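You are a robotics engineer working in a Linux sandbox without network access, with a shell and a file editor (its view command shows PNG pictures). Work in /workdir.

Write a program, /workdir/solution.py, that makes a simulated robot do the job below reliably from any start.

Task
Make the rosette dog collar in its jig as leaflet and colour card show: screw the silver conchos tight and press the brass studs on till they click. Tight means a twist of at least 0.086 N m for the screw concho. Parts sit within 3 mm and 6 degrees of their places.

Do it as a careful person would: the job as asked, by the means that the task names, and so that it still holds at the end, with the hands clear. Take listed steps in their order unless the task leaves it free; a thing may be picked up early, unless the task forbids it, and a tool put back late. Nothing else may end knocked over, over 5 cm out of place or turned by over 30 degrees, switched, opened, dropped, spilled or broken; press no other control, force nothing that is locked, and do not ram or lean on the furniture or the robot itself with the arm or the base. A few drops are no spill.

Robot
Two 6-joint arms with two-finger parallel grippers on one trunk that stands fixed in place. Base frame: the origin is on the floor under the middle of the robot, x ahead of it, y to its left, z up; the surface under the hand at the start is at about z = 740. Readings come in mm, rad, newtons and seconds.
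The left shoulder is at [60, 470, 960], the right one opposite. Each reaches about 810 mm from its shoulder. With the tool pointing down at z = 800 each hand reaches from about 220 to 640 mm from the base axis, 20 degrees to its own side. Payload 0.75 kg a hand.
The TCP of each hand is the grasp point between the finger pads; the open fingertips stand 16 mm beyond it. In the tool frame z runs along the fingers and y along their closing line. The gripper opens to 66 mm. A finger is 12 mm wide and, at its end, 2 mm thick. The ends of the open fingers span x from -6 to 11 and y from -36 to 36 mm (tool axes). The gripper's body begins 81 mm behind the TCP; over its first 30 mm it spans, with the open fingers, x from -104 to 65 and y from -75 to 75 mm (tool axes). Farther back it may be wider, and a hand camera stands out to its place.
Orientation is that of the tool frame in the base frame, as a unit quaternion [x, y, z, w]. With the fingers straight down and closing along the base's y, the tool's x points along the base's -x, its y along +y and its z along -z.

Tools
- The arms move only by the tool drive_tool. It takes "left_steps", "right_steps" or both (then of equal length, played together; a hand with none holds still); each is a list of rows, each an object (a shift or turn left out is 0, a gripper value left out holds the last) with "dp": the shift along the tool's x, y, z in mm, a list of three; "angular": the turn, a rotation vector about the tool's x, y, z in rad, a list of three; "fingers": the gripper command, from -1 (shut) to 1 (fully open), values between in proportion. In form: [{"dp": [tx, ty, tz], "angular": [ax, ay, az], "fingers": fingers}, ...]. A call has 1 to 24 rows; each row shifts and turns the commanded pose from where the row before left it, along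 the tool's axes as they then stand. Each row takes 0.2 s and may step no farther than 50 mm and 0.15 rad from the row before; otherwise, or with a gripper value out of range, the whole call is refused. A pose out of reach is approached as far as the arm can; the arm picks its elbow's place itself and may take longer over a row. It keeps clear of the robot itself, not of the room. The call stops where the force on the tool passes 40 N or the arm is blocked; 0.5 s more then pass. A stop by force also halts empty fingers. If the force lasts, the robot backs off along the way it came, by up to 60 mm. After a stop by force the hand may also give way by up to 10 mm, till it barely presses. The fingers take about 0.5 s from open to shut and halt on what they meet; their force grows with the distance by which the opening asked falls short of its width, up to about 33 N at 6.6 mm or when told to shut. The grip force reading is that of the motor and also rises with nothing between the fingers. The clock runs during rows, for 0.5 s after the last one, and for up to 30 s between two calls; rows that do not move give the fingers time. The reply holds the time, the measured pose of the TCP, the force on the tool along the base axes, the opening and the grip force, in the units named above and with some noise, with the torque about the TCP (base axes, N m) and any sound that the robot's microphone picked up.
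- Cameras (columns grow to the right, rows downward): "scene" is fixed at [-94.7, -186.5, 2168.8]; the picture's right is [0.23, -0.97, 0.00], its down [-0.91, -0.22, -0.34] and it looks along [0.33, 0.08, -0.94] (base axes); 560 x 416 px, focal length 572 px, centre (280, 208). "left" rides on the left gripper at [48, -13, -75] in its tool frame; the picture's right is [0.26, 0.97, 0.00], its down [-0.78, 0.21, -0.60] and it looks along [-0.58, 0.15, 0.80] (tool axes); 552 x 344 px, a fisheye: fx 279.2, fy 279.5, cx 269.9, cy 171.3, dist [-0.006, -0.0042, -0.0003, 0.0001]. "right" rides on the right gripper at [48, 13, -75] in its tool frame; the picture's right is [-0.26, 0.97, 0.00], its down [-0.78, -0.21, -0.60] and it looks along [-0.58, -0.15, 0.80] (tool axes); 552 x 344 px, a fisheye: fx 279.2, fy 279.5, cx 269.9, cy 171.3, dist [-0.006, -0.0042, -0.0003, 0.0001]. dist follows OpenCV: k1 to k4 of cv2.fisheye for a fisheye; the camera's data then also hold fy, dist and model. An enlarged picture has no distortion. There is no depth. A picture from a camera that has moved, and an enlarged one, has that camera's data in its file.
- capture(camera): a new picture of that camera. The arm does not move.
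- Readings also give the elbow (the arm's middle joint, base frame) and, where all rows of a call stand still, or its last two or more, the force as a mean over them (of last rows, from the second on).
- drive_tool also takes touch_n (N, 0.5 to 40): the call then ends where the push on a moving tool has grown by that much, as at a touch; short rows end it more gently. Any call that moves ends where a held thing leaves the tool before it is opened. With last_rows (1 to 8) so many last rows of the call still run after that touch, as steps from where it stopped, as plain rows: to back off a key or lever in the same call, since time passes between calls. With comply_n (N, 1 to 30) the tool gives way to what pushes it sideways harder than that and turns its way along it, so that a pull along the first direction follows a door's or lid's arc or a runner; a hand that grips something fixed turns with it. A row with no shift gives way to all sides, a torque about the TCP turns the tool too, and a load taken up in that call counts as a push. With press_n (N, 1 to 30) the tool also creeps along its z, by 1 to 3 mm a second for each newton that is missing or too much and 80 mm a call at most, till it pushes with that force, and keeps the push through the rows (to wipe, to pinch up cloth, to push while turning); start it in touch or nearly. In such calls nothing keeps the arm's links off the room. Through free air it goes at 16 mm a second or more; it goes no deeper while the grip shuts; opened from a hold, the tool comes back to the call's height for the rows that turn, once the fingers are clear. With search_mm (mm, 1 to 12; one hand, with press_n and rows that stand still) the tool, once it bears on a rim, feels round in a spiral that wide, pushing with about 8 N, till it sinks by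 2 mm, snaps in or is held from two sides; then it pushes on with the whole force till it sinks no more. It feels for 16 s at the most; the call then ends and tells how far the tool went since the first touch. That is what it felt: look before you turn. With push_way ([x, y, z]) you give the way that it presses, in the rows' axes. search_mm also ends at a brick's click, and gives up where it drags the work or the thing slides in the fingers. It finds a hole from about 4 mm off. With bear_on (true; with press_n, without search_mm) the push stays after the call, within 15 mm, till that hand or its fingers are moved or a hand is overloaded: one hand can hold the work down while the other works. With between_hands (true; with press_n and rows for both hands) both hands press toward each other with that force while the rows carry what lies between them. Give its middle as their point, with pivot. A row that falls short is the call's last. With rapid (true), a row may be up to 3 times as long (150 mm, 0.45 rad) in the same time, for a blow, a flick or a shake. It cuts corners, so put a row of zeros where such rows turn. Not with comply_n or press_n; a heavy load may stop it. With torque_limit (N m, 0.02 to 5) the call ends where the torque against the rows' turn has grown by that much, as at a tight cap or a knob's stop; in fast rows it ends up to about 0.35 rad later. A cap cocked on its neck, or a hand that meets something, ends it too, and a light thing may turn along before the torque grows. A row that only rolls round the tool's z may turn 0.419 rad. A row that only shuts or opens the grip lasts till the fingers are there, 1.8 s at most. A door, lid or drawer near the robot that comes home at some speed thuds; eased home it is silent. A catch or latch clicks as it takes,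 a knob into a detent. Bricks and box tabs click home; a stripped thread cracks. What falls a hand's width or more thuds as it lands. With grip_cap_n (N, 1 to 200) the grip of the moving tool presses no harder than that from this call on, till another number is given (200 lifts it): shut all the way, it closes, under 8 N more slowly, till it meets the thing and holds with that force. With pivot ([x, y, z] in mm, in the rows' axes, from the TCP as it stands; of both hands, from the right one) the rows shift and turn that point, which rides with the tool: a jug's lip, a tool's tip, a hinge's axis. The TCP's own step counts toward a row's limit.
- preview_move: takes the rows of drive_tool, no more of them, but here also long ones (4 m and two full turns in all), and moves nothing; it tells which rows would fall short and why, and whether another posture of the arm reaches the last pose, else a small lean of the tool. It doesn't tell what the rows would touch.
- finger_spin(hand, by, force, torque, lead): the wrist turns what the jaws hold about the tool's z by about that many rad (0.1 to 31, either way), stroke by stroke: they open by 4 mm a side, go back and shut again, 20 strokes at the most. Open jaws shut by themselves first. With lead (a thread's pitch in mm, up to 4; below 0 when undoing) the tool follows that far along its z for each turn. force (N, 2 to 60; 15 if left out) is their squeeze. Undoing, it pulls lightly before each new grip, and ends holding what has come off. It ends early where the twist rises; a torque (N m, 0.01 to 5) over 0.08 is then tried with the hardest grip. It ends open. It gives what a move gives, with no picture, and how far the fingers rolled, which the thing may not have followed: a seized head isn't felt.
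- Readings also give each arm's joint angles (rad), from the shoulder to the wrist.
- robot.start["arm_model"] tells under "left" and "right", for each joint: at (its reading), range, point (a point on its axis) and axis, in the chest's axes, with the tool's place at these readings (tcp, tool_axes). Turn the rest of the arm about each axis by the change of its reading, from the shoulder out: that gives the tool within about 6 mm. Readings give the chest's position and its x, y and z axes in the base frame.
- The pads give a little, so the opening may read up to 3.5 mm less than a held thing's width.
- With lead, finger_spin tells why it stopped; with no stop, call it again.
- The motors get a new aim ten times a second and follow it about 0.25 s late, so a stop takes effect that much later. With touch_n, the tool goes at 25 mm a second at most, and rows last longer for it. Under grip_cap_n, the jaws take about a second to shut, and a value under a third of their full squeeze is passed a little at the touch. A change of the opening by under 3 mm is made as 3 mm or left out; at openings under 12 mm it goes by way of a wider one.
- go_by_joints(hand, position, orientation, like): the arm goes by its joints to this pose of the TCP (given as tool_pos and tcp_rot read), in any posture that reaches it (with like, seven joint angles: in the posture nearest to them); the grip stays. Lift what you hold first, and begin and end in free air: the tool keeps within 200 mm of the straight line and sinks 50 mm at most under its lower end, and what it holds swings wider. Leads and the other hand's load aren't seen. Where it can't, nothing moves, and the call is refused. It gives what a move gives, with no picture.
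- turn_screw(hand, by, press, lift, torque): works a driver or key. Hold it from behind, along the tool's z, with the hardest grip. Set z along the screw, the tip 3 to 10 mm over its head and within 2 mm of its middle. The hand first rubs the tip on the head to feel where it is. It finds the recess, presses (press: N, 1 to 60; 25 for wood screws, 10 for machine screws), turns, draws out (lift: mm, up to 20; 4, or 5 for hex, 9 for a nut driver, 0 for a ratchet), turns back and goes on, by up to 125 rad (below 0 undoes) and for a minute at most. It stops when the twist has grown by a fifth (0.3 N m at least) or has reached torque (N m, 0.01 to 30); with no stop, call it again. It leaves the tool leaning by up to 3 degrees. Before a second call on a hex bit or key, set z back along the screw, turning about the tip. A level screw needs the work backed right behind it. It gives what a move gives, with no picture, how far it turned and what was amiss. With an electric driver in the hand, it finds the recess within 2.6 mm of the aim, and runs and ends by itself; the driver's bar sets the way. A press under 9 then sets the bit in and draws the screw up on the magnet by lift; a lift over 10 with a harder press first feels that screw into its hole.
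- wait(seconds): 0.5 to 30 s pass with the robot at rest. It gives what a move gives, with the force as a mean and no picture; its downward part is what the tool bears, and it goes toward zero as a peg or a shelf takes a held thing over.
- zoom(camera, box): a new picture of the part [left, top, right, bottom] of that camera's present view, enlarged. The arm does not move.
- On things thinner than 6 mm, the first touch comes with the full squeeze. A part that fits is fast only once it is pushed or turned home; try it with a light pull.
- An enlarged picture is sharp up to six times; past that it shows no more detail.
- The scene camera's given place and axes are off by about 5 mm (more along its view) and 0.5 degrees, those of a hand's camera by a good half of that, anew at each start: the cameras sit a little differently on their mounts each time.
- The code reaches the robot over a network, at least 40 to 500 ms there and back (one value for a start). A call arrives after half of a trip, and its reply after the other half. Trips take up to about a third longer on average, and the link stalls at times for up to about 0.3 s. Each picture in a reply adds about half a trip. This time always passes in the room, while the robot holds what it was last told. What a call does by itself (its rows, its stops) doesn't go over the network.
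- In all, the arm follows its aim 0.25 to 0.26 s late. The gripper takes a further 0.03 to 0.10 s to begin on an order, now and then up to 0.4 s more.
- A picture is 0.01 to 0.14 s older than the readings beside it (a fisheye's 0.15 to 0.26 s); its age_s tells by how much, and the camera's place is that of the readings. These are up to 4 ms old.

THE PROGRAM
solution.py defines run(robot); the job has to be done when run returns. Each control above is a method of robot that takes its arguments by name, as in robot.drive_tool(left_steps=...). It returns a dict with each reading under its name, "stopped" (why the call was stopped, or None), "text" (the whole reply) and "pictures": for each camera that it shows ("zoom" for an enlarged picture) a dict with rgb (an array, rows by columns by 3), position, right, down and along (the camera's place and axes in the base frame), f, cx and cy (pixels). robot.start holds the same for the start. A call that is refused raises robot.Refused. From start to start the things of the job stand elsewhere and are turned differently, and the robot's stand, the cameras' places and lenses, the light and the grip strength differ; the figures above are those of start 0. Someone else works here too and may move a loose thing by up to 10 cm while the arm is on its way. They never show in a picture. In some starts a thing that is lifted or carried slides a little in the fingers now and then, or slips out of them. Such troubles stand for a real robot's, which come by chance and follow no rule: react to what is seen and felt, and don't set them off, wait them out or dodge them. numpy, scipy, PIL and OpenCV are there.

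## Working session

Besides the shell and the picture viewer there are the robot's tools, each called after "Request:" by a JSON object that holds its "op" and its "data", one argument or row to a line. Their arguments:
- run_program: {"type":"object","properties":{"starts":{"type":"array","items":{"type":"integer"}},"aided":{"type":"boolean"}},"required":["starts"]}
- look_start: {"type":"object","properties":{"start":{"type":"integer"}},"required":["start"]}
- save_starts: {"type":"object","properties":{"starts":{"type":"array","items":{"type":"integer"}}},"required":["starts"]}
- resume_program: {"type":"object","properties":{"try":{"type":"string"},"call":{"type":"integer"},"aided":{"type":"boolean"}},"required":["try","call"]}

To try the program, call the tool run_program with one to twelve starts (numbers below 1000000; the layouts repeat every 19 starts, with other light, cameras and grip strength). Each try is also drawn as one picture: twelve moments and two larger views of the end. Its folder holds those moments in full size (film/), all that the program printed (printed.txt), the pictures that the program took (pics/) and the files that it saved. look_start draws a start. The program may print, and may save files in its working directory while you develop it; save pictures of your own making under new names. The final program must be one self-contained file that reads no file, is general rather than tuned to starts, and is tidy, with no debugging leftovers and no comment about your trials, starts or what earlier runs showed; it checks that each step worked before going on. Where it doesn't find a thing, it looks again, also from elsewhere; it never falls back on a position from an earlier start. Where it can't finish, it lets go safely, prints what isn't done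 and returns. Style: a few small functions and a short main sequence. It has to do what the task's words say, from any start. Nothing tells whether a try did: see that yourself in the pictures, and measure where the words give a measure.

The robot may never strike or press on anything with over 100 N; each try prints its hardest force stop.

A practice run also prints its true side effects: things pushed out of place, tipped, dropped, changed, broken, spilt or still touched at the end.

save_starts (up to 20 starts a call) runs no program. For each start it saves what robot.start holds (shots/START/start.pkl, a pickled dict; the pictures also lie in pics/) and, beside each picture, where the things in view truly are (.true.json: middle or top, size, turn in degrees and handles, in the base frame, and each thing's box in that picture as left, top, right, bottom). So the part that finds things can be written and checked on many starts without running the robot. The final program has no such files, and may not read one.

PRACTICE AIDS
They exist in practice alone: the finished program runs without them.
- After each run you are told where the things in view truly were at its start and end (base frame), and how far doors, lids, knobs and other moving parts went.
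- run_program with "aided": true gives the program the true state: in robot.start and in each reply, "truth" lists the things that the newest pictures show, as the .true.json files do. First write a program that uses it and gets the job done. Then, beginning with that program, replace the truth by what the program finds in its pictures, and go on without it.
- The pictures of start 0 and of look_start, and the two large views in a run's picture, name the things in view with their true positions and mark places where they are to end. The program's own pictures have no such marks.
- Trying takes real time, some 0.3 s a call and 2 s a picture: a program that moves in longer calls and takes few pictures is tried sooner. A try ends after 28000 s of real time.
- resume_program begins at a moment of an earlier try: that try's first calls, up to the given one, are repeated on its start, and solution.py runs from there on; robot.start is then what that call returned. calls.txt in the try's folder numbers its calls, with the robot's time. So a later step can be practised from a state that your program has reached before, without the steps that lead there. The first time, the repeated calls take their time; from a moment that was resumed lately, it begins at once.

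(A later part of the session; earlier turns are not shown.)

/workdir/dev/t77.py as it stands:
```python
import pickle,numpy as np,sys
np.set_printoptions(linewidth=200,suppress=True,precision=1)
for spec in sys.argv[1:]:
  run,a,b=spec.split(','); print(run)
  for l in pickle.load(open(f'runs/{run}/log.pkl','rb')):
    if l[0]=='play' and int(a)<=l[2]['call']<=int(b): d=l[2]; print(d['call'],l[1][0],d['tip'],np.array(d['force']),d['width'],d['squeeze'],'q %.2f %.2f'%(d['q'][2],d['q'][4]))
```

Request:
{"op": "run_program", "data": {
  "starts": [144,146,147,148,149,150,151,155,160,162,164,173]
}}

```text
start 144: the program ran to its end; ended at 3060 s after 1315 calls; force stops 0; side effects: none; picture: runs/065_start144/film.png
truly, at the start (base frame, mm): face strap middle [407.0, 3.0, 756.0], turned -95.0 degrees; large leather rosette middle [379.0, 335.0, 760.0], turned -96.0 degrees; large leather rosette middle [373.0, 277.0, 760.0], turned -96.0 degrees; large leather rosette middle [384.0, 392.0, 760.0], turned -96.0 degrees; small leather rosette middle [314.0, 283.0, 760.0], turned -96.0 degrees; small leather rosette middle [325.0, 398.0, 760.0], turned -96.0 degrees; small leather rosette middle [319.0, 340.0, 760.0], turned -96.0 degrees; screw concho middle [423.0, -399.0, 745.0], turned -110.0 degrees; screw concho middle [343.0, -340.0, 745.0], turned 154.0 degrees; screw concho middle [342.0, -84.0, 745.0], turned -14.0 degrees; brass stud middle [384.0, 222.0, 746.0], turned -2.0 degrees; brass stud middle [440.0, -278.0, 746.0], turned 100.0 degrees; brass stud middle [330.0, 113.0, 746.0], turned -107.0 degrees; brass stud middle [303.0, -1.0, 746.0], turned 62.0 degrees; brass stud middle [415.0, -237.0, 746.0], turned -72.0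 degrees; brass stud middle [291.0, 172.0, 746.0], turned 61.0 degrees
truly, at the end (base frame, mm): face strap middle [488.0, 20.0, 758.0], turned -90.0 degrees; large leather rosette middle [487.0, 105.0, 762.0], turned -153.0 degrees; large leather rosette middle [487.0, 20.0, 762.0], turned -57.0 degrees; large leather rosette middle [487.0, -65.0, 762.0], turned 153.0 degrees; small leather rosette middle [487.0, 105.0, 767.0], turned -63.0 degrees; small leather rosette middle [487.0, 20.0, 767.0], turned -179.0 degrees; small leather rosette middle [487.0, -64.0, 767.0], turned 120.0 degrees; screw concho middle [487.0, 21.0, 774.0], turned -54.0 degrees; screw concho middle [487.0, -64.0, 774.0], turned 177.0 degrees; screw concho middle [487.0, 106.0, 774.0], turned -4.0 degrees; brass stud middle [487.0, 63.0, 766.0], turned -47.0 degrees; brass stud middle [487.0, -104.0, 766.0], turned 129.0 degrees; brass stud middle [487.0, 173.0, 766.0], turned -79.0 degrees; brass stud middle [487.0, 146.0, 766.0], turned 87.0 degrees; brass stud middle [487.0, -22.0, 766.0], turned -8.0 degrees; brass stud middle [487.0, -131.0, 766.0], turned 63.0 degrees
#1315 The collar is done.
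#1315 t 3060 cpu 409

start 146: the program ran to its end; ended at 3350 s after 1434 calls; force stops 0; side effects: none; picture: runs/065_start146/film.png
truly, at the start (base frame, mm): face strap middle [394.0, 108.0, 756.0], turned -85.0 degrees; large leather rosette middle [382.0, 413.0, 760.0], turned -82.0 degrees; large leather rosette middle [390.0, 355.0, 760.0], turned -82.0 degrees; large leather rosette middle [374.0, 470.0, 760.0], turned -82.0 degrees; small leather rosette middle [330.0, 347.0, 760.0], turned -82.0 degrees; small leather rosette middle [314.0, 462.0, 760.0], turned -82.0 degrees; small leather rosette middle [322.0, 405.0, 760.0], turned -82.0 degrees; screw concho middle [287.0, 18.0, 745.0], turned 73.0 degrees; screw concho middle [546.0, -229.0, 745.0], turned -146.0 degrees; screw concho middle [419.0, -274.0, 745.0], turned 112.0 degrees; brass stud middle [338.0, 73.0, 746.0], turned 42.0 degrees; brass stud middle [411.0, -103.0, 746.0], turned -168.0 degrees; brass stud middle [363.0, -137.0, 746.0], turned -141.0 degrees; brass stud middle [332.0, 168.0, 746.0], turned -54.0 degrees; brass stud middle [329.0, 281.0, 746.0], turned -69.0 degrees; brass stud middle [305.0, -160.0, 746.0], turned 122.0 degrees
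truly, at the end (base frame, mm): face strap middle [486.0, 70.0, 758.0], turned -90.0 degrees; large leather rosette middle [486.0, 154.0, 762.0], turned -123.0 degrees; large leather rosette middle [487.0, 69.0, 762.0], turned -147.0 degrees; large leather rosette middle [487.0, -16.0, 762.0], turned 153.0 degrees; small leather rosette middle [487.0, 154.0, 767.0], turned -120.0 degrees; small leather rosette middle [487.0, -16.0, 767.0], turned -178.0 degrees; screw concho middle [487.0, 155.0, 774.0], turned -157.0 degrees; screw concho middle [487.0, -15.0, 774.0], turned -141.0 degrees; screw concho middle [487.0, 70.0, 774.0], turned 21.0 degrees; brass stud middle [487.0, 222.0, 766.0], turned -59.0 degrees; brass stud middle [487.0, 112.0, 766.0], turned -117.0 degrees; letter h slug middle [452.0, -580.0, 751.0], turned -90.0 degrees; letter n slug middle [382.0, -580.0, 751.0], turned -90.0 degrees; letter i slug middle [452.0, -635.0, 751.0], turned -90.0 degrees; letter t slug middle [382.0, -635.0, 751.0], turned -90.0 degrees; letter e slug middle [452.0, -690.0, 751.0], turned -90.0 degrees
truly, parts that move: door lever turns from 0 (shut) to 40 (open) degrees: -0 at the start, -0 to -0 on the way, -0 at the end; light switch rocker turns from -7 (shut) to 7 (open) degrees: 7 at the start, 7 to 7 on the way, 7 at the end
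#1434 The collar is done.
#1434 t 3350 cpu 419

start 147: the program ran to its end; ended at 3562 s after 1419 calls; force stops 0; side effects: none; picture: runs/065_start147/film.png
truly, at the start (base frame, mm): face strap middle [443.0, -26.0, 756.0], turned -93.0 degrees; large leather rosette middle [420.0, 322.0, 760.0], turned -92.0 degrees; large leather rosette middle [418.0, 264.0, 760.0], turned -92.0 degrees; large leather rosette middle [422.0, 379.0, 760.0], turned -92.0 degrees; small leather rosette middle [358.0, 265.0, 760.0], turned -92.0 degrees; small leather rosette middle [362.0, 381.0, 760.0], turned -92.0 degrees; small leather rosette middle [360.0, 323.0, 760.0], turned -92.0 degrees; screw concho middle [466.0, -264.0, 745.0], turned 61.0 degrees; screw concho middle [409.0, -254.0, 745.0], turned 143.0 degrees; screw concho middle [368.0, -334.0, 745.0], turned 165.0 degrees; brass stud middle [346.0, -83.0, 746.0], turned -111.0 degrees; brass stud middle [381.0, -66.0, 746.0], turned -140.0 degrees; brass stud middle [440.0, 191.0, 746.0], turned 177.0 degrees; brass stud middle [370.0, -17.0, 746.0], turned -160.0 degrees; brass stud middle [492.0, 34.0, 746.0], turned -85.0 degrees; brass stud middle [347.0, 113.0, 746.0], turned -36.0 degrees
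truly, at the end (base frame, mm): face strap middle [536.0, 19.0, 758.0], turned -90.0 degrees; large leather rosette middle [537.0, 104.0, 762.0], turned -150.0 degrees; large leather rosette middle [537.0, 20.0, 762.0], turned -29.0 degrees; large leather rosette middle [537.0, -66.0, 762.0], turned 149.0 degrees; small leather rosette middle [537.0, 105.0, 767.0], turned -62.0 degrees; small leather rosette middle [536.0, 20.0, 767.0], turned 149.0 degrees; small leather rosette middle [536.0, -66.0, 767.0], turned 149.0 degrees; screw concho middle [537.0, -65.0, 774.0], turned 79.0 degrees; screw concho middle [537.0, 105.0, 774.0], turned 69.0 degrees; screw concho middle [537.0, 20.0, 774.0], turned -128.0 degrees; brass stud middle [537.0, -105.0, 766.0], turned -144.0 degrees; brass stud middle [537.0, -23.0, 766.0], turned 172.0 degrees; brass stud middle [537.0, -132.0, 766.0], turned 144.0 degrees; brass stud middle [537.0, 145.0, 766.0], turned -138.0 degrees; brass stud middle [537.0, 62.0, 766.0], turned -86.0 degrees; brass stud middle [537.0, 172.0, 766.0], turned 7.0 degrees
#1419 The collar is done.
#1419 t 3562 cpu 415

start 148: the program ran to its end; ended at 3068 s after 1325 calls; force stops 0; side effects: none; picture: runs/065_start148/film.png
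truly, at the start (base frame, mm): face strap middle [401.0, -15.0, 756.0], turned -89.0 degrees; large leather rosette middle [386.0, 296.0, 760.0], turned -92.0 degrees; large leather rosette middle [384.0, 238.0, 760.0], turned -92.0 degrees; large leather rosette middle [389.0, 354.0, 760.0], turned -92.0 degrees; small leather rosette middle [324.0, 240.0, 760.0], turned -92.0 degrees; small leather rosette middle [329.0, 356.0, 760.0], turned -92.0 degrees; small leather rosette middle [326.0, 298.0, 760.0], turned -92.0 degrees; screw concho middle [343.0, 140.0, 745.0], turned -76.0 degrees; screw concho middle [306.0, 74.0, 745.0], turned -157.0 degrees; screw concho middle [389.0, -331.0, 745.0], turned -26.0 degrees; brass stud middle [272.0, -60.0, 746.0], turned -29.0 degrees; brass stud middle [271.0, 300.0, 746.0], turned -82.0 degrees; brass stud middle [345.0, -159.0, 746.0], turned -1.0 degrees; brass stud middle [302.0, -303.0, 746.0], turned 42.0 degrees; brass stud middle [378.0, -215.0, 746.0], turned -154.0 degrees; strap rest middle [401.0, -15.0, 747.0], turned -89.0 degrees
truly, at the end (base frame, mm): face strap middle [488.0, 20.0, 758.0], turned -90.0 degrees; large leather rosette middle [487.0, 105.0, 762.0], turned -122.0 degrees; large leather rosette middle [487.0, 20.0, 762.0], turned -149.0 degrees; large leather rosette middle [487.0, -65.0, 762.0], turned 148.0 degrees; small leather rosette middle [487.0, 105.0, 767.0], turned -61.0 degrees; small leather rosette middle [487.0, 21.0, 767.0], turned -177.0 degrees; small leather rosette middle [487.0, -65.0, 767.0], turned 148.0 degrees; screw concho middle [487.0, 106.0, 774.0], turned -143.0 degrees; screw concho middle [487.0, 21.0, 774.0], turned 134.0 degrees; screw concho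 middle [487.0, -64.0, 774.0], turned -2.0 degrees; brass stud middle [487.0, 173.0, 766.0], turned -2.0 degrees; brass stud middle [487.0, 146.0, 766.0], turned -68.0 degrees; brass stud middle [487.0, 63.0, 766.0], turned 0.0 degrees; brass stud middle [487.0, -104.0, 766.0], turned -11.0 degrees; brass stud middle [487.0, -22.0, 766.0], turned -6.0 degrees; brass stud middle [487.0, -131.0, 766.0], turned -177.0 degrees
#1325 The collar is done.
#1325 t 3068 cpu 404

start 149: the program ran to its end; ended at 3350 s after 1654 calls; force stops 0; side effects: none; picture: runs/065_start149/film.png
truly, at the start (base frame, mm): face strap middle [405.0, 26.0, 756.0], turned -94.0 degrees; large leather rosette middle [396.0, 356.0, 760.0], turned -90.0 degrees; large leather rosette middle [396.0, 298.0, 760.0], turned -90.0 degrees; large leather rosette middle [397.0, 414.0, 760.0], turned -90.0 degrees; small leather rosette middle [336.0, 298.0, 760.0], turned -90.0 degrees; small leather rosette middle [337.0, 414.0, 760.0], turned -90.0 degrees; small leather rosette middle [336.0, 356.0, 760.0], turned -90.0 degrees; screw concho middle [459.0, -328.0, 745.0], turned -21.0 degrees; screw concho middle [454.0, -276.0, 745.0], turned 6.0 degrees; screw concho middle [325.0, 34.0, 745.0], turned 124.0 degrees; brass stud middle [295.0, 196.0, 746.0], turned -29.0 degrees; brass stud middle [340.0, 172.0, 746.0], turned 98.0 degrees; brass stud middle [429.0, -208.0, 746.0], turned 67.0 degrees; brass stud middle [355.0, -212.0, 746.0], turned 70.0 degrees; brass stud middle [341.0, -132.0, 746.0], turned -5.0 degrees; brass stud middle [302.0, -128.0, 746.0], turned 137.0 degrees
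truly, at the end (base frame, mm): face strap middle [489.0, 19.0, 760.0], turned -89.0 degrees; large leather rosette middle [488.0, 104.0, 764.0], turned -148.0 degrees; large leather rosette middle [487.0, 19.0, 764.0], turned -146.0 degrees; large leather rosette middle [488.0, -65.0, 764.0], turned 148.0 degrees; small leather rosette middle [487.0, 104.0, 768.0], turned -148.0 degrees; small leather rosette middle [487.0, 19.0, 768.0], turned -177.0 degrees; small leather rosette middle [488.0, -66.0, 768.0], turned 120.0 degrees; screw concho middle [487.0, -65.0, 776.0], turned -165.0 degrees; screw concho middle [487.0, 20.0, 776.0], turned 47.0 degrees; screw concho middle [486.0, 105.0, 776.0], turned 55.0 degrees; brass stud middle [486.0, 172.0, 768.0], turned -50.0 degrees; brass stud middle [486.0, 145.0, 768.0], turned 92.0 degrees; brass stud middle [489.0, -105.0, 768.0], turned 93.0 degrees; brass stud middle [489.0, -132.0, 768.0], turned 43.0 degrees; brass stud middle [488.0, -23.0, 768.0], turned -37.0 degrees; brass stud middle [487.0, 62.0, 768.0], turned 157.0 degrees
#1276 check of the collar under the conchos: the collar had shifted in the jig
#1591 stud on post 9: the leather does not show at post 9
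#1619 check of the collar in its jig: the collar had shifted in the jig
#1636 check of the collar in its jig: the collar had shifted in the jig
#1654 The collar is done.
#1654 t 3350 cpu 426

start 150: the program ran to its end; ended at 2472 s after 815 calls; force stops 0; side effects: none; picture: runs/065_start150/film.png
truly, at the start (base frame, mm): face strap middle [360.0, -70.0, 756.0], turned -88.0 degrees; large leather rosette middle [345.0, 243.0, 760.0], turned -95.0 degrees; large leather rosette middle [340.0, 185.0, 760.0], turned -95.0 degrees; large leather rosette middle [350.0, 301.0, 760.0], turned -95.0 degrees; small leather rosette middle [280.0, 190.0, 760.0], turned -95.0 degrees; small leather rosette middle [290.0, 306.0, 760.0], turned -95.0 degrees; small leather rosette middle [285.0, 248.0, 760.0], turned -95.0 degrees; screw concho middle [245.0, -384.0, 745.0], turned 23.0 degrees; screw concho middle [235.0, -323.0, 745.0], turned -82.0 degrees; screw concho middle [287.0, -97.0, 745.0], turned 25.0 degrees; brass stud middle [258.0, 5.0, 746.0], turned 83.0 degrees; brass stud middle [290.0, 93.0, 746.0], turned 145.0 degrees; brass stud middle [265.0, -30.0, 746.0], turned -51.0 degrees; brass stud middle [299.0, -305.0, 746.0], turned 140.0 degrees; brass stud middle [353.0, -487.0, 746.0], turned 101.0 degrees; brass stud middle [293.0, -197.0, 746.0], turned 53.0 degrees
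truly, at the end (base frame, mm): face strap middle [437.0, -81.0, 758.0], turned -90.0 degrees; large leather rosette middle [437.0, 4.0, 762.0], turned -148.0 degrees; large leather rosette middle [437.0, -80.0, 762.0], turned 180.0 degrees; large leather rosette middle [438.0, -165.0, 762.0], turned -177.0 degrees; small leather rosette middle [437.0, 5.0, 767.0], turned -58.0 degrees; small leather rosette middle [437.0, -80.0, 767.0], turned 145.0 degrees; small leather rosette middle [253.0, 60.0, 754.0], turned -57.0 degrees; screw concho middle [245.0, -384.0, 745.0], turned 23.0 degrees; screw concho middle [235.0, -323.0, 745.0], turned -82.0 degrees; screw concho middle [287.0, -97.0, 745.0], turned 25.0 degrees; brass stud middle [258.0, 5.0, 746.0], turned 83.0 degrees; brass stud middle [290.0, 93.0, 746.0], turned 145.0 degrees; brass stud middle [265.0, -30.0, 746.0], turned -51.0 degrees; brass stud middle [299.0, -305.0, 746.0], turned 140.0 degrees; brass stud middle [353.0, -487.0, 746.0], turned 101.0 degrees; brass stud middle [293.0, -197.0, 746.0], turned 53.0 degrees
#345 small orange rosette: stopped in row 5 (right hand): the held thing left the tool; the commanded pose is now the measured one
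#405 small orange rosette: no loose orange part is to be seen
#453 small orange rosette: no loose orange part is to be seen
#513 small orange rosette: no loose orange part is to be seen
#525 small orange rosette: the orange part is not where it was
#580 small orange rosette: no loose orange part is to be seen
#635 small orange rosette: no loose orange part is to be seen
#688 small orange rosette: no loose orange part is to be seen
#755 small orange rosette: no loose orange part is to be seen
#814 small orange rosette: no loose orange part is to be seen
#815 Not done: small orange rosette, concho on post 3, concho on post 5, concho on post 7, check of the collar under the conchos, stud on post 1, stud on post 2, stud on post 4, stud on post 6, stud on post 8, stud on post 9, check of the collar in its jig
#815 t 2472 cpu 192

start 151: the program ran to its end; ended at 2876 s after 1368 calls; force stops 0; side effects: none; picture: runs/065_start151/film.png
truly, at the start (base frame, mm): face strap middle [404.0, 11.0, 756.0], turned -90.0 degrees; large leather rosette middle [364.0, 305.0, 760.0], turned -86.0 degrees; large leather rosette middle [369.0, 247.0, 760.0], turned -86.0 degrees; large leather rosette middle [360.0, 363.0, 760.0], turned -86.0 degrees; small leather rosette middle [309.0, 242.0, 760.0], turned -86.0 degrees; small leather rosette middle [300.0, 358.0, 760.0], turned -86.0 degrees; small leather rosette middle [304.0, 300.0, 760.0], turned -86.0 degrees; screw concho middle [381.0, -235.0, 745.0], turned -52.0 degrees; screw concho middle [337.0, -244.0, 745.0], turned -141.0 degrees; screw concho middle [493.0, -286.0, 745.0], turned -99.0 degrees; brass stud middle [288.0, 89.0, 746.0], turned -147.0 degrees; brass stud middle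 [346.0, -177.0, 746.0], turned -144.0 degrees; brass stud middle [360.0, 24.0, 746.0], turned -78.0 degrees; brass stud middle [306.0, -57.0, 746.0], turned -13.0 degrees; brass stud middle [320.0, 115.0, 746.0], turned -179.0 degrees; brass stud middle [296.0, -101.0, 746.0], turned 22.0 degrees
truly, at the end (base frame, mm): face strap middle [488.0, 20.0, 758.0], turned -90.0 degrees; large leather rosette middle [487.0, 105.0, 762.0], turned -122.0 degrees; large leather rosette middle [488.0, 20.0, 762.0], turned -152.0 degrees; large leather rosette middle [488.0, -65.0, 762.0], turned 147.0 degrees; small leather rosette middle [487.0, 105.0, 767.0], turned -120.0 degrees; small leather rosette middle [488.0, 21.0, 767.0], turned 180.0 degrees; small leather rosette middle [487.0, -65.0, 767.0], turned 148.0 degrees; screw concho middle [487.0, 106.0, 774.0], turned 19.0 degrees; screw concho middle [487.0, 21.0, 774.0], turned -91.0 degrees; screw concho middle [488.0, -64.0, 774.0], turned -106.0 degrees; brass stud middle [487.0, 146.0, 766.0], turned -109.0 degrees; brass stud middle [488.0, -104.0, 766.0], turned -175.0 degrees; brass stud middle [487.0, 173.0, 766.0], turned -57.0 degrees; brass stud middle [488.0, -131.0, 766.0], turned -47.0 degrees; brass stud middle [487.0, 63.0, 766.0], turned -142.0 degrees; brass stud middle [487.0, -22.0, 766.0], turned -36.0 degrees
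#309 small orange rosette: the orange rosette does not lie flat
#1368 The collar is done.
#1368 t 2876 cpu 413

start 155: the program ran to its end; ended at 3195 s after 1415 calls; force stops 0; side effects: none; picture: runs/065_start155/film.png
truly, at the start (base frame, mm): face strap middle [439.0, -32.0, 756.0], turned -89.0 degrees; large leather rosette middle [443.0, 243.0, 760.0], turned -114.0 degrees; large leather rosette middle [419.0, 190.0, 760.0], turned -114.0 degrees; large leather rosette middle [466.0, 297.0, 760.0], turned -114.0 degrees; small leather rosette middle [364.0, 215.0, 760.0], turned -114.0 degrees; small leather rosette middle [411.0, 321.0, 760.0], turned -114.0 degrees; small leather rosette middle [388.0, 268.0, 760.0], turned -114.0 degrees; screw concho middle [343.0, -168.0, 745.0], turned 134.0 degrees; screw concho middle [383.0, -110.0, 745.0], turned 17.0 degrees; screw concho middle [422.0, -335.0, 745.0], turned -161.0 degrees; brass stud middle [386.0, -47.0, 746.0], turned 87.0 degrees; brass stud middle [396.0, -222.0, 746.0], turned 108.0 degrees; brass stud middle [552.0, 246.0, 746.0], turned -37.0 degrees; brass stud middle [470.0, -318.0, 746.0], turned 118.0 degrees; brass stud middle [430.0, -282.0, 746.0], turned 13.0 degrees; brass stud middle [371.0, -332.0, 746.0], turned -75.0 degrees
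truly, at the end (base frame, mm): face strap middle [536.0, -29.0, 758.0], turned -90.0 degrees; large leather rosette middle [536.0, 56.0, 762.0], turned -178.0 degrees; large leather rosette middle [537.0, -30.0, 762.0], turned -58.0 degrees; large leather rosette middle [538.0, -115.0, 762.0], turned -178.0 degrees; small leather rosette middle [536.0, 55.0, 767.0], turned -58.0 degrees; small leather rosette middle [538.0, -30.0, 767.0], turned 152.0 degrees; small leather rosette middle [538.0, -115.0, 767.0], turned -150.0 degrees; screw concho middle [537.0, -115.0, 774.0], turned 128.0 degrees; screw concho middle [537.0, 55.0, 774.0], turned 4.0 degrees; screw concho middle [537.0, -30.0, 774.0], turned -107.0 degrees; brass stud middle [537.0, 122.0, 766.0], turned 111.0 degrees; brass stud middle [537.0, -155.0, 766.0], turned 82.0 degrees; brass stud middle [537.0, 95.0, 766.0], turned -51.0 degrees; brass stud middle [537.0, 13.0, 766.0], turned -152.0 degrees; brass stud middle [537.0, -72.0, 766.0], turned 74.0 degrees; brass stud middle [537.0, -182.0, 766.0], turned -99.0 degrees
truly, parts that move: door lever turns from 0 (shut) to 40 (open) degrees: -0 at the start, -0 to -0 on the way, -0 at the end
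#257 small white rosette: the white part is not where it was
#1415 The collar is done.
#1415 t 3195 cpu 418

start 160: the program ran to its end; ended at 3199 s after 1515 calls; force stops 0; side effects: none; picture: runs/065_start160/film.png
truly, at the start (base frame, mm): face strap middle [518.0, -7.0, 756.0], turned -89.0 degrees; large leather rosette middle [498.0, 324.0, 760.0], turned -86.0 degrees; large leather rosette middle [503.0, 266.0, 760.0], turned -86.0 degrees; large leather rosette middle [494.0, 382.0, 760.0], turned -86.0 degrees; small leather rosette middle [443.0, 262.0, 760.0], turned -86.0 degrees; small leather rosette middle [434.0, 377.0, 760.0], turned -86.0 degrees; small leather rosette middle [438.0, 319.0, 760.0], turned -86.0 degrees; screw concho middle [532.0, -299.0, 745.0], turned -35.0 degrees; screw concho middle [452.0, -113.0, 745.0], turned 28.0 degrees; screw concho middle [412.0, -196.0, 745.0], turned 39.0 degrees; brass stud middle [385.0, -58.0, 746.0], turned 134.0 degrees; brass stud middle [440.0, 92.0, 746.0], turned 132.0 degrees; brass stud middle [670.0, -139.0, 746.0], turned 78.0 degrees; brass stud middle [479.0, -274.0, 746.0], turned 138.0 degrees; brass stud middle [412.0, 137.0, 746.0], turned -52.0 degrees; brass stud middle [468.0, 55.0, 746.0], turned -8.0 degrees
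truly, at the end (base frame, mm): face strap middle [587.0, 21.0, 758.0], turned -90.0 degrees; large leather rosette middle [587.0, 105.0, 762.0], turned -150.0 degrees; large leather rosette middle [587.0, 21.0, 762.0], turned -63.0 degrees; large leather rosette middle [587.0, -65.0, 762.0], turned -119.0 degrees; small leather rosette middle [587.0, 105.0, 767.0], turned -61.0 degrees; small leather rosette middle [587.0, 21.0, 767.0], turned -179.0 degrees; small leather rosette middle [587.0, -65.0, 767.0], turned -119.0 degrees; screw concho middle [587.0, -65.0, 774.0], turned -14.0 degrees; screw concho middle [587.0, 20.0, 774.0], turned 4.0 degrees; screw concho middle [587.0, 105.0, 774.0], turned 43.0 degrees; brass stud middle [587.0, 172.0, 766.0], turned 162.0 degrees; brass stud middle [587.0, 63.0, 766.0], turned 103.0 degrees; brass stud middle [587.0, -132.0, 766.0], turned 101.0 degrees; brass stud middle [587.0, -22.0, 766.0], turned -145.0 degrees; brass stud middle [587.0, -105.0, 766.0], turned -67.0 degrees; brass stud middle [587.0, 145.0, 766.0], turned 13.0 degrees
#1515 The collar is done.
#1515 t 3199 cpu 419

start 162: the program ran to its end; ended at 3536 s after 1483 calls; force stops 0; side effects: none; picture: runs/065_start162/film.png
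truly, at the start (base frame, mm): face strap middle [507.0, -34.0, 756.0], turned -91.0 degrees; large leather rosette middle [489.0, 293.0, 760.0], turned -102.0 degrees; large leather rosette middle [477.0, 237.0, 760.0], turned -102.0 degrees; large leather rosette middle [502.0, 350.0, 760.0], turned -102.0 degrees; small leather rosette middle [418.0, 249.0, 760.0], turned -102.0 degrees; small leather rosette middle [443.0, 363.0, 760.0], turned -102.0 degrees; small leather rosette middle [431.0, 306.0, 760.0], turned -102.0 degrees; screw concho middle [418.0, -11.0, 745.0], turned -104.0 degrees; screw concho middle [501.0, -245.0, 745.0], turned -20.0 degrees; screw concho middle [547.0, -361.0, 745.0], turned -165.0 degrees; brass stud middle [444.0, 90.0, 746.0], turned 74.0 degrees; brass stud middle [458.0, 43.0, 746.0], turned -109.0 degrees; brass stud middle [388.0, 65.0, 746.0], turned -79.0 degrees; brass stud middle [407.0, -213.0, 746.0], turned -176.0 degrees; brass stud middle [464.0, -397.0, 746.0], turned -106.0 degrees; brass stud middle [452.0, -163.0, 746.0], turned 69.0 degrees
truly, at the end (base frame, mm): face strap middle [587.0, -31.0, 758.0], turned -90.0 degrees; large leather rosette middle [586.0, 54.0, 762.0], turned 178.0 degrees; large leather rosette middle [586.0, -30.0, 762.0], turned -31.0 degrees; large leather rosette middle [586.0, -116.0, 762.0], turned -148.0 degrees; small leather rosette middle [586.0, 54.0, 767.0], turned -62.0 degrees; small leather rosette middle [586.0, -30.0, 767.0], turned 149.0 degrees; small leather rosette middle [587.0, -116.0, 767.0], turned -149.0 degrees; screw concho middle [587.0, 55.0, 774.0], turned -152.0 degrees; screw concho middle [587.0, -30.0, 774.0], turned -2.0 degrees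; screw concho middle [587.0, -115.0, 774.0], turned -146.0 degrees; brass stud middle [587.0, 95.0, 766.0], turned 56.0 degrees; brass stud middle [587.0, 122.0, 766.0], turned -85.0 degrees; brass stud middle [587.0, 12.0, 766.0], turned -2.0 degrees; brass stud middle [587.0, -73.0, 766.0], turned 123.0 degrees; brass stud middle [587.0, -182.0, 766.0], turned -137.0 degrees; brass stud middle [587.0, -155.0, 766.0], turned 36.0 degrees
#1483 The collar is done.
#1483 t 3536 cpu 419

start 164: the program ran to its end; ended at 3546 s after 1571 calls; force stops 0; side effects: none; picture: runs/065_start164/film.png
truly, at the start (base frame, mm): face strap middle [488.0, 78.0, 756.0], turned -102.0 degrees; large leather rosette middle [504.0, 348.0, 760.0], turned -89.0 degrees; large leather rosette middle [505.0, 290.0, 760.0], turned -89.0 degrees; large leather rosette middle [503.0, 406.0, 760.0], turned -89.0 degrees; small leather rosette middle [446.0, 289.0, 760.0], turned -89.0 degrees; small leather rosette middle [443.0, 405.0, 760.0], turned -89.0 degrees; small leather rosette middle [444.0, 347.0, 760.0], turned -89.0 degrees; screw concho middle [415.0, 51.0, 745.0], turned -8.0 degrees; screw concho middle [393.0, -223.0, 745.0], turned -141.0 degrees; screw concho middle [490.0, -122.0, 745.0], turned -128.0 degrees; brass stud middle [376.0, 329.0, 746.0], turned 41.0 degrees; brass stud middle [407.0, 212.0, 746.0], turned 66.0 degrees; brass stud middle [398.0, -139.0, 746.0], turned 38.0 degrees; brass stud middle [468.0, -195.0, 746.0], turned -171.0 degrees; brass stud middle [623.0, -310.0, 746.0], turned 82.0 degrees; brass stud middle [507.0, -181.0, 746.0], turned 159.0 degrees
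truly, at the end (base frame, mm): face strap middle [586.0, 69.0, 758.0], turned -90.0 degrees; large leather rosette middle [586.0, 155.0, 762.0], turned -147.0 degrees; large leather rosette middle [586.0, 69.0, 762.0], turned -151.0 degrees; large leather rosette middle [587.0, -16.0, 762.0], turned -179.0 degrees; small leather rosette middle [586.0, 154.0, 767.0], turned -147.0 degrees; small leather rosette middle [586.0, 70.0, 767.0], turned -179.0 degrees; small leather rosette middle [586.0, -15.0, 767.0], turned 119.0 degrees; screw concho middle [586.0, 155.0, 774.0], turned -51.0 degrees; screw concho middle [586.0, 70.0, 774.0], turned -107.0 degrees; screw concho middle [587.0, -15.0, 774.0], turned -100.0 degrees; brass stud middle [586.0, 222.0, 766.0], turned 73.0 degrees; brass stud middle [586.0, 195.0, 766.0], turned 39.0 degrees; brass stud middle [587.0, -82.0, 766.0], turned -16.0 degrees; brass stud middle [587.0, 27.0, 766.0], turned -131.0 degrees; brass stud middle [587.0, -55.0, 766.0], turned 79.0 degrees; brass stud middle [586.0, 112.0, 766.0], turned -155.0 degrees
truly, parts that move: light switch rocker turns from -7 (shut) to 7 (open) degrees: 7 at the start, 7 to 7 on the way, 7 at the end
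#1571 The collar is done.
#1571 t 3546 cpu 434

start 173: the program ran to its end; ended at 3315 s after 1546 calls; force stops 0; side effects: none; picture: runs/065_start173/film.png
truly, at the start (base frame, mm): face strap middle [507.0, 35.0, 756.0], turned -87.0 degrees; large leather rosette middle [489.0, 305.0, 760.0], turned -92.0 degrees; large leather rosette middle [487.0, 247.0, 760.0], turned -92.0 degrees; large leather rosette middle [491.0, 363.0, 760.0], turned -92.0 degrees; small leather rosette middle [427.0, 249.0, 760.0], turned -92.0 degrees; small leather rosette middle [431.0, 365.0, 760.0], turned -92.0 degrees; small leather rosette middle [429.0, 307.0, 760.0], turned -92.0 degrees; screw concho middle [412.0, -35.0, 745.0], turned -126.0 degrees; screw concho middle [428.0, -282.0, 745.0], turned 111.0 degrees; screw concho middle [596.0, -427.0, 745.0], turned 110.0 degrees; brass stud middle [430.0, 45.0, 746.0], turned 66.0 degrees; brass stud middle [610.0, 303.0, 746.0], turned -113.0 degrees; brass stud middle [451.0, 178.0, 746.0], turned 142.0 degrees; brass stud middle [529.0, -200.0, 746.0], turned 125.0 degrees; brass stud middle [606.0, -277.0, 746.0], turned 8.0 degrees; brass stud middle [494.0, -177.0, 746.0], turned 156.0 degrees
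truly, at the end (base frame, mm): face strap middle [586.0, 20.0, 758.0], turned -90.0 degrees; large leather rosette middle [586.0, 105.0, 762.0], turned -150.0 degrees; large leather rosette middle [587.0, 19.0, 762.0], turned 178.0 degrees; large leather rosette middle [587.0, -66.0, 762.0], turned -147.0 degrees; small leather rosette middle [586.0, 105.0, 767.0], turned -60.0 degrees; small leather rosette middle [586.0, 19.0, 767.0], turned 177.0 degrees; small leather rosette middle [587.0, -65.0, 767.0], turned -89.0 degrees; screw concho middle [587.0, 105.0, 774.0], turned -145.0 degrees; screw concho middle [587.0, 20.0, 774.0], turned 159.0 degrees; screw concho middle [587.0, -65.0, 774.0], turned 145.0 degrees; brass stud middle [586.0, 172.0, 766.0], turned 93.0 degrees; brass stud middle [586.0, 145.0, 766.0], turned -123.0 degrees; brass stud middle [587.0, 62.0, 766.0], turned -155.0 degrees; brass stud middle [587.0, -105.0, 766.0], turned 103.0 degrees; brass stud middle [587.0, -23.0, 766.0], turned 1.0 degrees; brass stud middle [587.0, -132.0, 766.0], turned 125.0 degrees
#1546 The collar is done.
#1546 t 3315 cpu 421
```

```bash
cd /workdir
awk -F'[# ]' '$2>=305 && $2<=360' runs/065_start150/trace.txt | cut -c1-140; python3 dev/t77.py 065_start150,325,348 | cut -c1-110; grep -n -i "COLLAR off\|\*\*\*\|=====" runs/065_start149/trace.txt | cut -c1-120 | tail -32
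```

```text
#306 sight orange fish [280.21 247.86 759.67] d [ 1.39 -0.68 10.67] yaw 25.0 c 0.77
#309 sight orange zoom [280.03 248.36 758.44] d [-0.19  0.49 -1.24] yaw 27.3 c 0.94
#310 settle left 1 calls [-0.21 -0.59  0.59] 0.3 deg q2 1.96
#311 lower by 3.6 in 1 [ 0.52 -0.51  0.79]
#312 LAY DOWN orange [241.5  60.  740. ]
#320 lower by 8.3 in 5 [ 0.4  -0.85  5.1 ]
#321 bear 0.3 [241.97  59.1  741.46] [-3.6, 3.6, 3.1]
#328 sight orange fish [241.38  55.49 733.34] d [ -2.05  -0.49 -15.66] yaw 5.0 c 0.85
#331 sight purple zoom [ 434.06 -170.71  754.56] d [ 2.56 -7.15 -5.44] yaw 5.0 c 0.81
#331 level 6 right h 111 l 35 [ 2.56 -7.15 -5.44]
#331 post [ 433.74 -170.85  767.96] d [-0.31 -0.14  0.  ] c 0.77
#333 sight orange fish [241.05  56.14 733.15] d [ -1.37   0.84 -15.85] yaw 5.0 c 0.86
#336 sight orange zoom [241.09  56.18 735.37] d [0.03 0.05 2.22] yaw 2.7 c 0.96
#338 settle right 2 calls [-0.08 -0.5   0.43] 0.3 deg q2 1.52
#342 lower by 3.4 in 4 [0.42 0.59 1.5 ]
#344 !! stopped in row 5 (right hand): the held thing left the tool; the commanded pose is now the measured one []
#345 *** small orange rosette: stopped in row 5 (right hand): the held thing left the tool; the commanded pose is now the measured one
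065_start150
325 l [ 439.   435.5 1103.4] [10.1 -0.8  4.9] 35.6 0.0 q 1.75 1.20
327 r [242.6  59.8 805. ] [ -8.7 -14.5   2.4] 65.9 0.0 q 1.27 1.00
329 r [ 413.2 -157.5  795.8] [12.7  7.2 -5.7] 51.8 0.1 q 1.72 0.88
330 r [ 412.8 -156.9  793.5] [0.7 0.7 4.2] 51.8 0.1 q 1.72 0.87
332 r [241.2  54.6 804.7] [ -5.4 -12.1   4. ] 65.9 0.0 q 1.54 0.68
334 r [241.6  57.8 798.7] [-1.5 -2.3  2.8] 37.1 0.0 q 1.53 0.67
335 r [241.1  55.4 743.6] [ -5.9 -10.4   5.1] 37.1 0.1 q 1.52 0.60
337 r [241.8  57.3 738.5] [ -5.7 -12.8   5.9] 37.1 0.0 q 1.52 0.59
338 r [241.   55.7 737.8] [ -6.1 -11.4   5.6] 37.1 0.0 q 1.52 0.59
339 r [241.4  56.6 736.1] [-2.4 -5.2  4.3] 37.1 0.0 q 1.52 0.59
340 r [241.5  56.7 736. ] [-2.8 -5.1  6.8] 36.7 0.0 q 1.52 0.59
341 r [241.6  57.  735.8] [3.2 3.2 7.6] 36.7 0.1 q 1.52 0.59
342 r [241.5  56.8 735.9] [-1.3 -0.5  8.6] 36.7 0.0 q 1.52 0.59
343 r [243.3  56.4 736. ] [-2.3 -5.8  7.6] 25.6 32.6 q 1.52 0.59
344 r [243.6  57.  795.4] [ 0.5 -1.3 -0.8] 0.0 25.8 q 1.52 0.67
345 r [243.7  57.1 795.4] [ 0.1 -0.6 -0.5] 0.0 26.3 q 1.52 0.67
347 r [ 431.6 -434.8 1096.1] [11.5 -0.1  4.6] 0.0 26.2 q 1.76 1.20
66:#210 ===== small yellow rosette t 477 cpu 65
82:#244 ===== small white rosette t 534 cpu 71
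98:#281 ===== small orange rosette t 601 cpu 77
113:#317 ===== concho on post 3 t 670 cpu 83
135:#353 COLLAR off by [0. 0. 0.] 2.6
410:#566 ===== concho on post 5 t 1200 cpu 178
432:#619 COLLAR off by [0. 0. 0.] 2.6
726:#870 ===== concho on post 7 t 1838 cpu 275
752:#926 COLLAR off by [0. 0. 0.] 2.6
1107:#1265 ===== check of the collar under the conchos t 2618 cpu 376
1112:#1272 COLLAR off by [ 5.42 -0.04 -1.28] 1.7
1114:#1276 *** check of the collar under the conchos: the collar had shifted in the jig
1119:#1281 COLLAR off by [ 1.56 -0.55 -1.7 ] 1.7
1124:#1288 COLLAR off by [-0.37 -0.44 -4.77] 1.7
1125:#1288 ===== stud on post 1 t 2678 cpu 382
1151:#1337 ===== stud on post 2 t 2766 cpu 388
1180:#1394 ===== stud on post 4 t 2849 cpu 393
1206:#1445 ===== stud on post 6 t 2946 cpu 399
1233:#1512 ===== stud on post 8 t 3065 cpu 405
1250:#1548 ===== stud on post 9 t 3119 cpu 409
1269:#1591 *** stud on post 9: the leather does not show at post 9
1280:#1609 ===== check of the collar in its jig t 3223 cpu 415
1285:#1616 COLLAR off by [ 7.79  0.42 -1.26] 1.7
1287:#1619 *** check of the collar in its jig: the collar had shifted in the jig
1292:#1624 COLLAR off by [-0.61 -0.69 -1.96] 1.7
1297:#1630 COLLAR off by [ 2.21 -0.67 -4.44] 1.7
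1299:#1636 *** check of the collar in its jig: the collar had shifted in the jig
1304:#1645 COLLAR off by [-1.38 -0.71 -2.3 ] 1.7
1309:#1652 COLLAR off by [ 0.31 -0.41 -4.6 ] 1.7
1310:#1652 ===== clearing the hands t 3339 cpu 426
1311:#1654 *** The collar is done.
1312:#1654 *** t 3350 cpu 426
```

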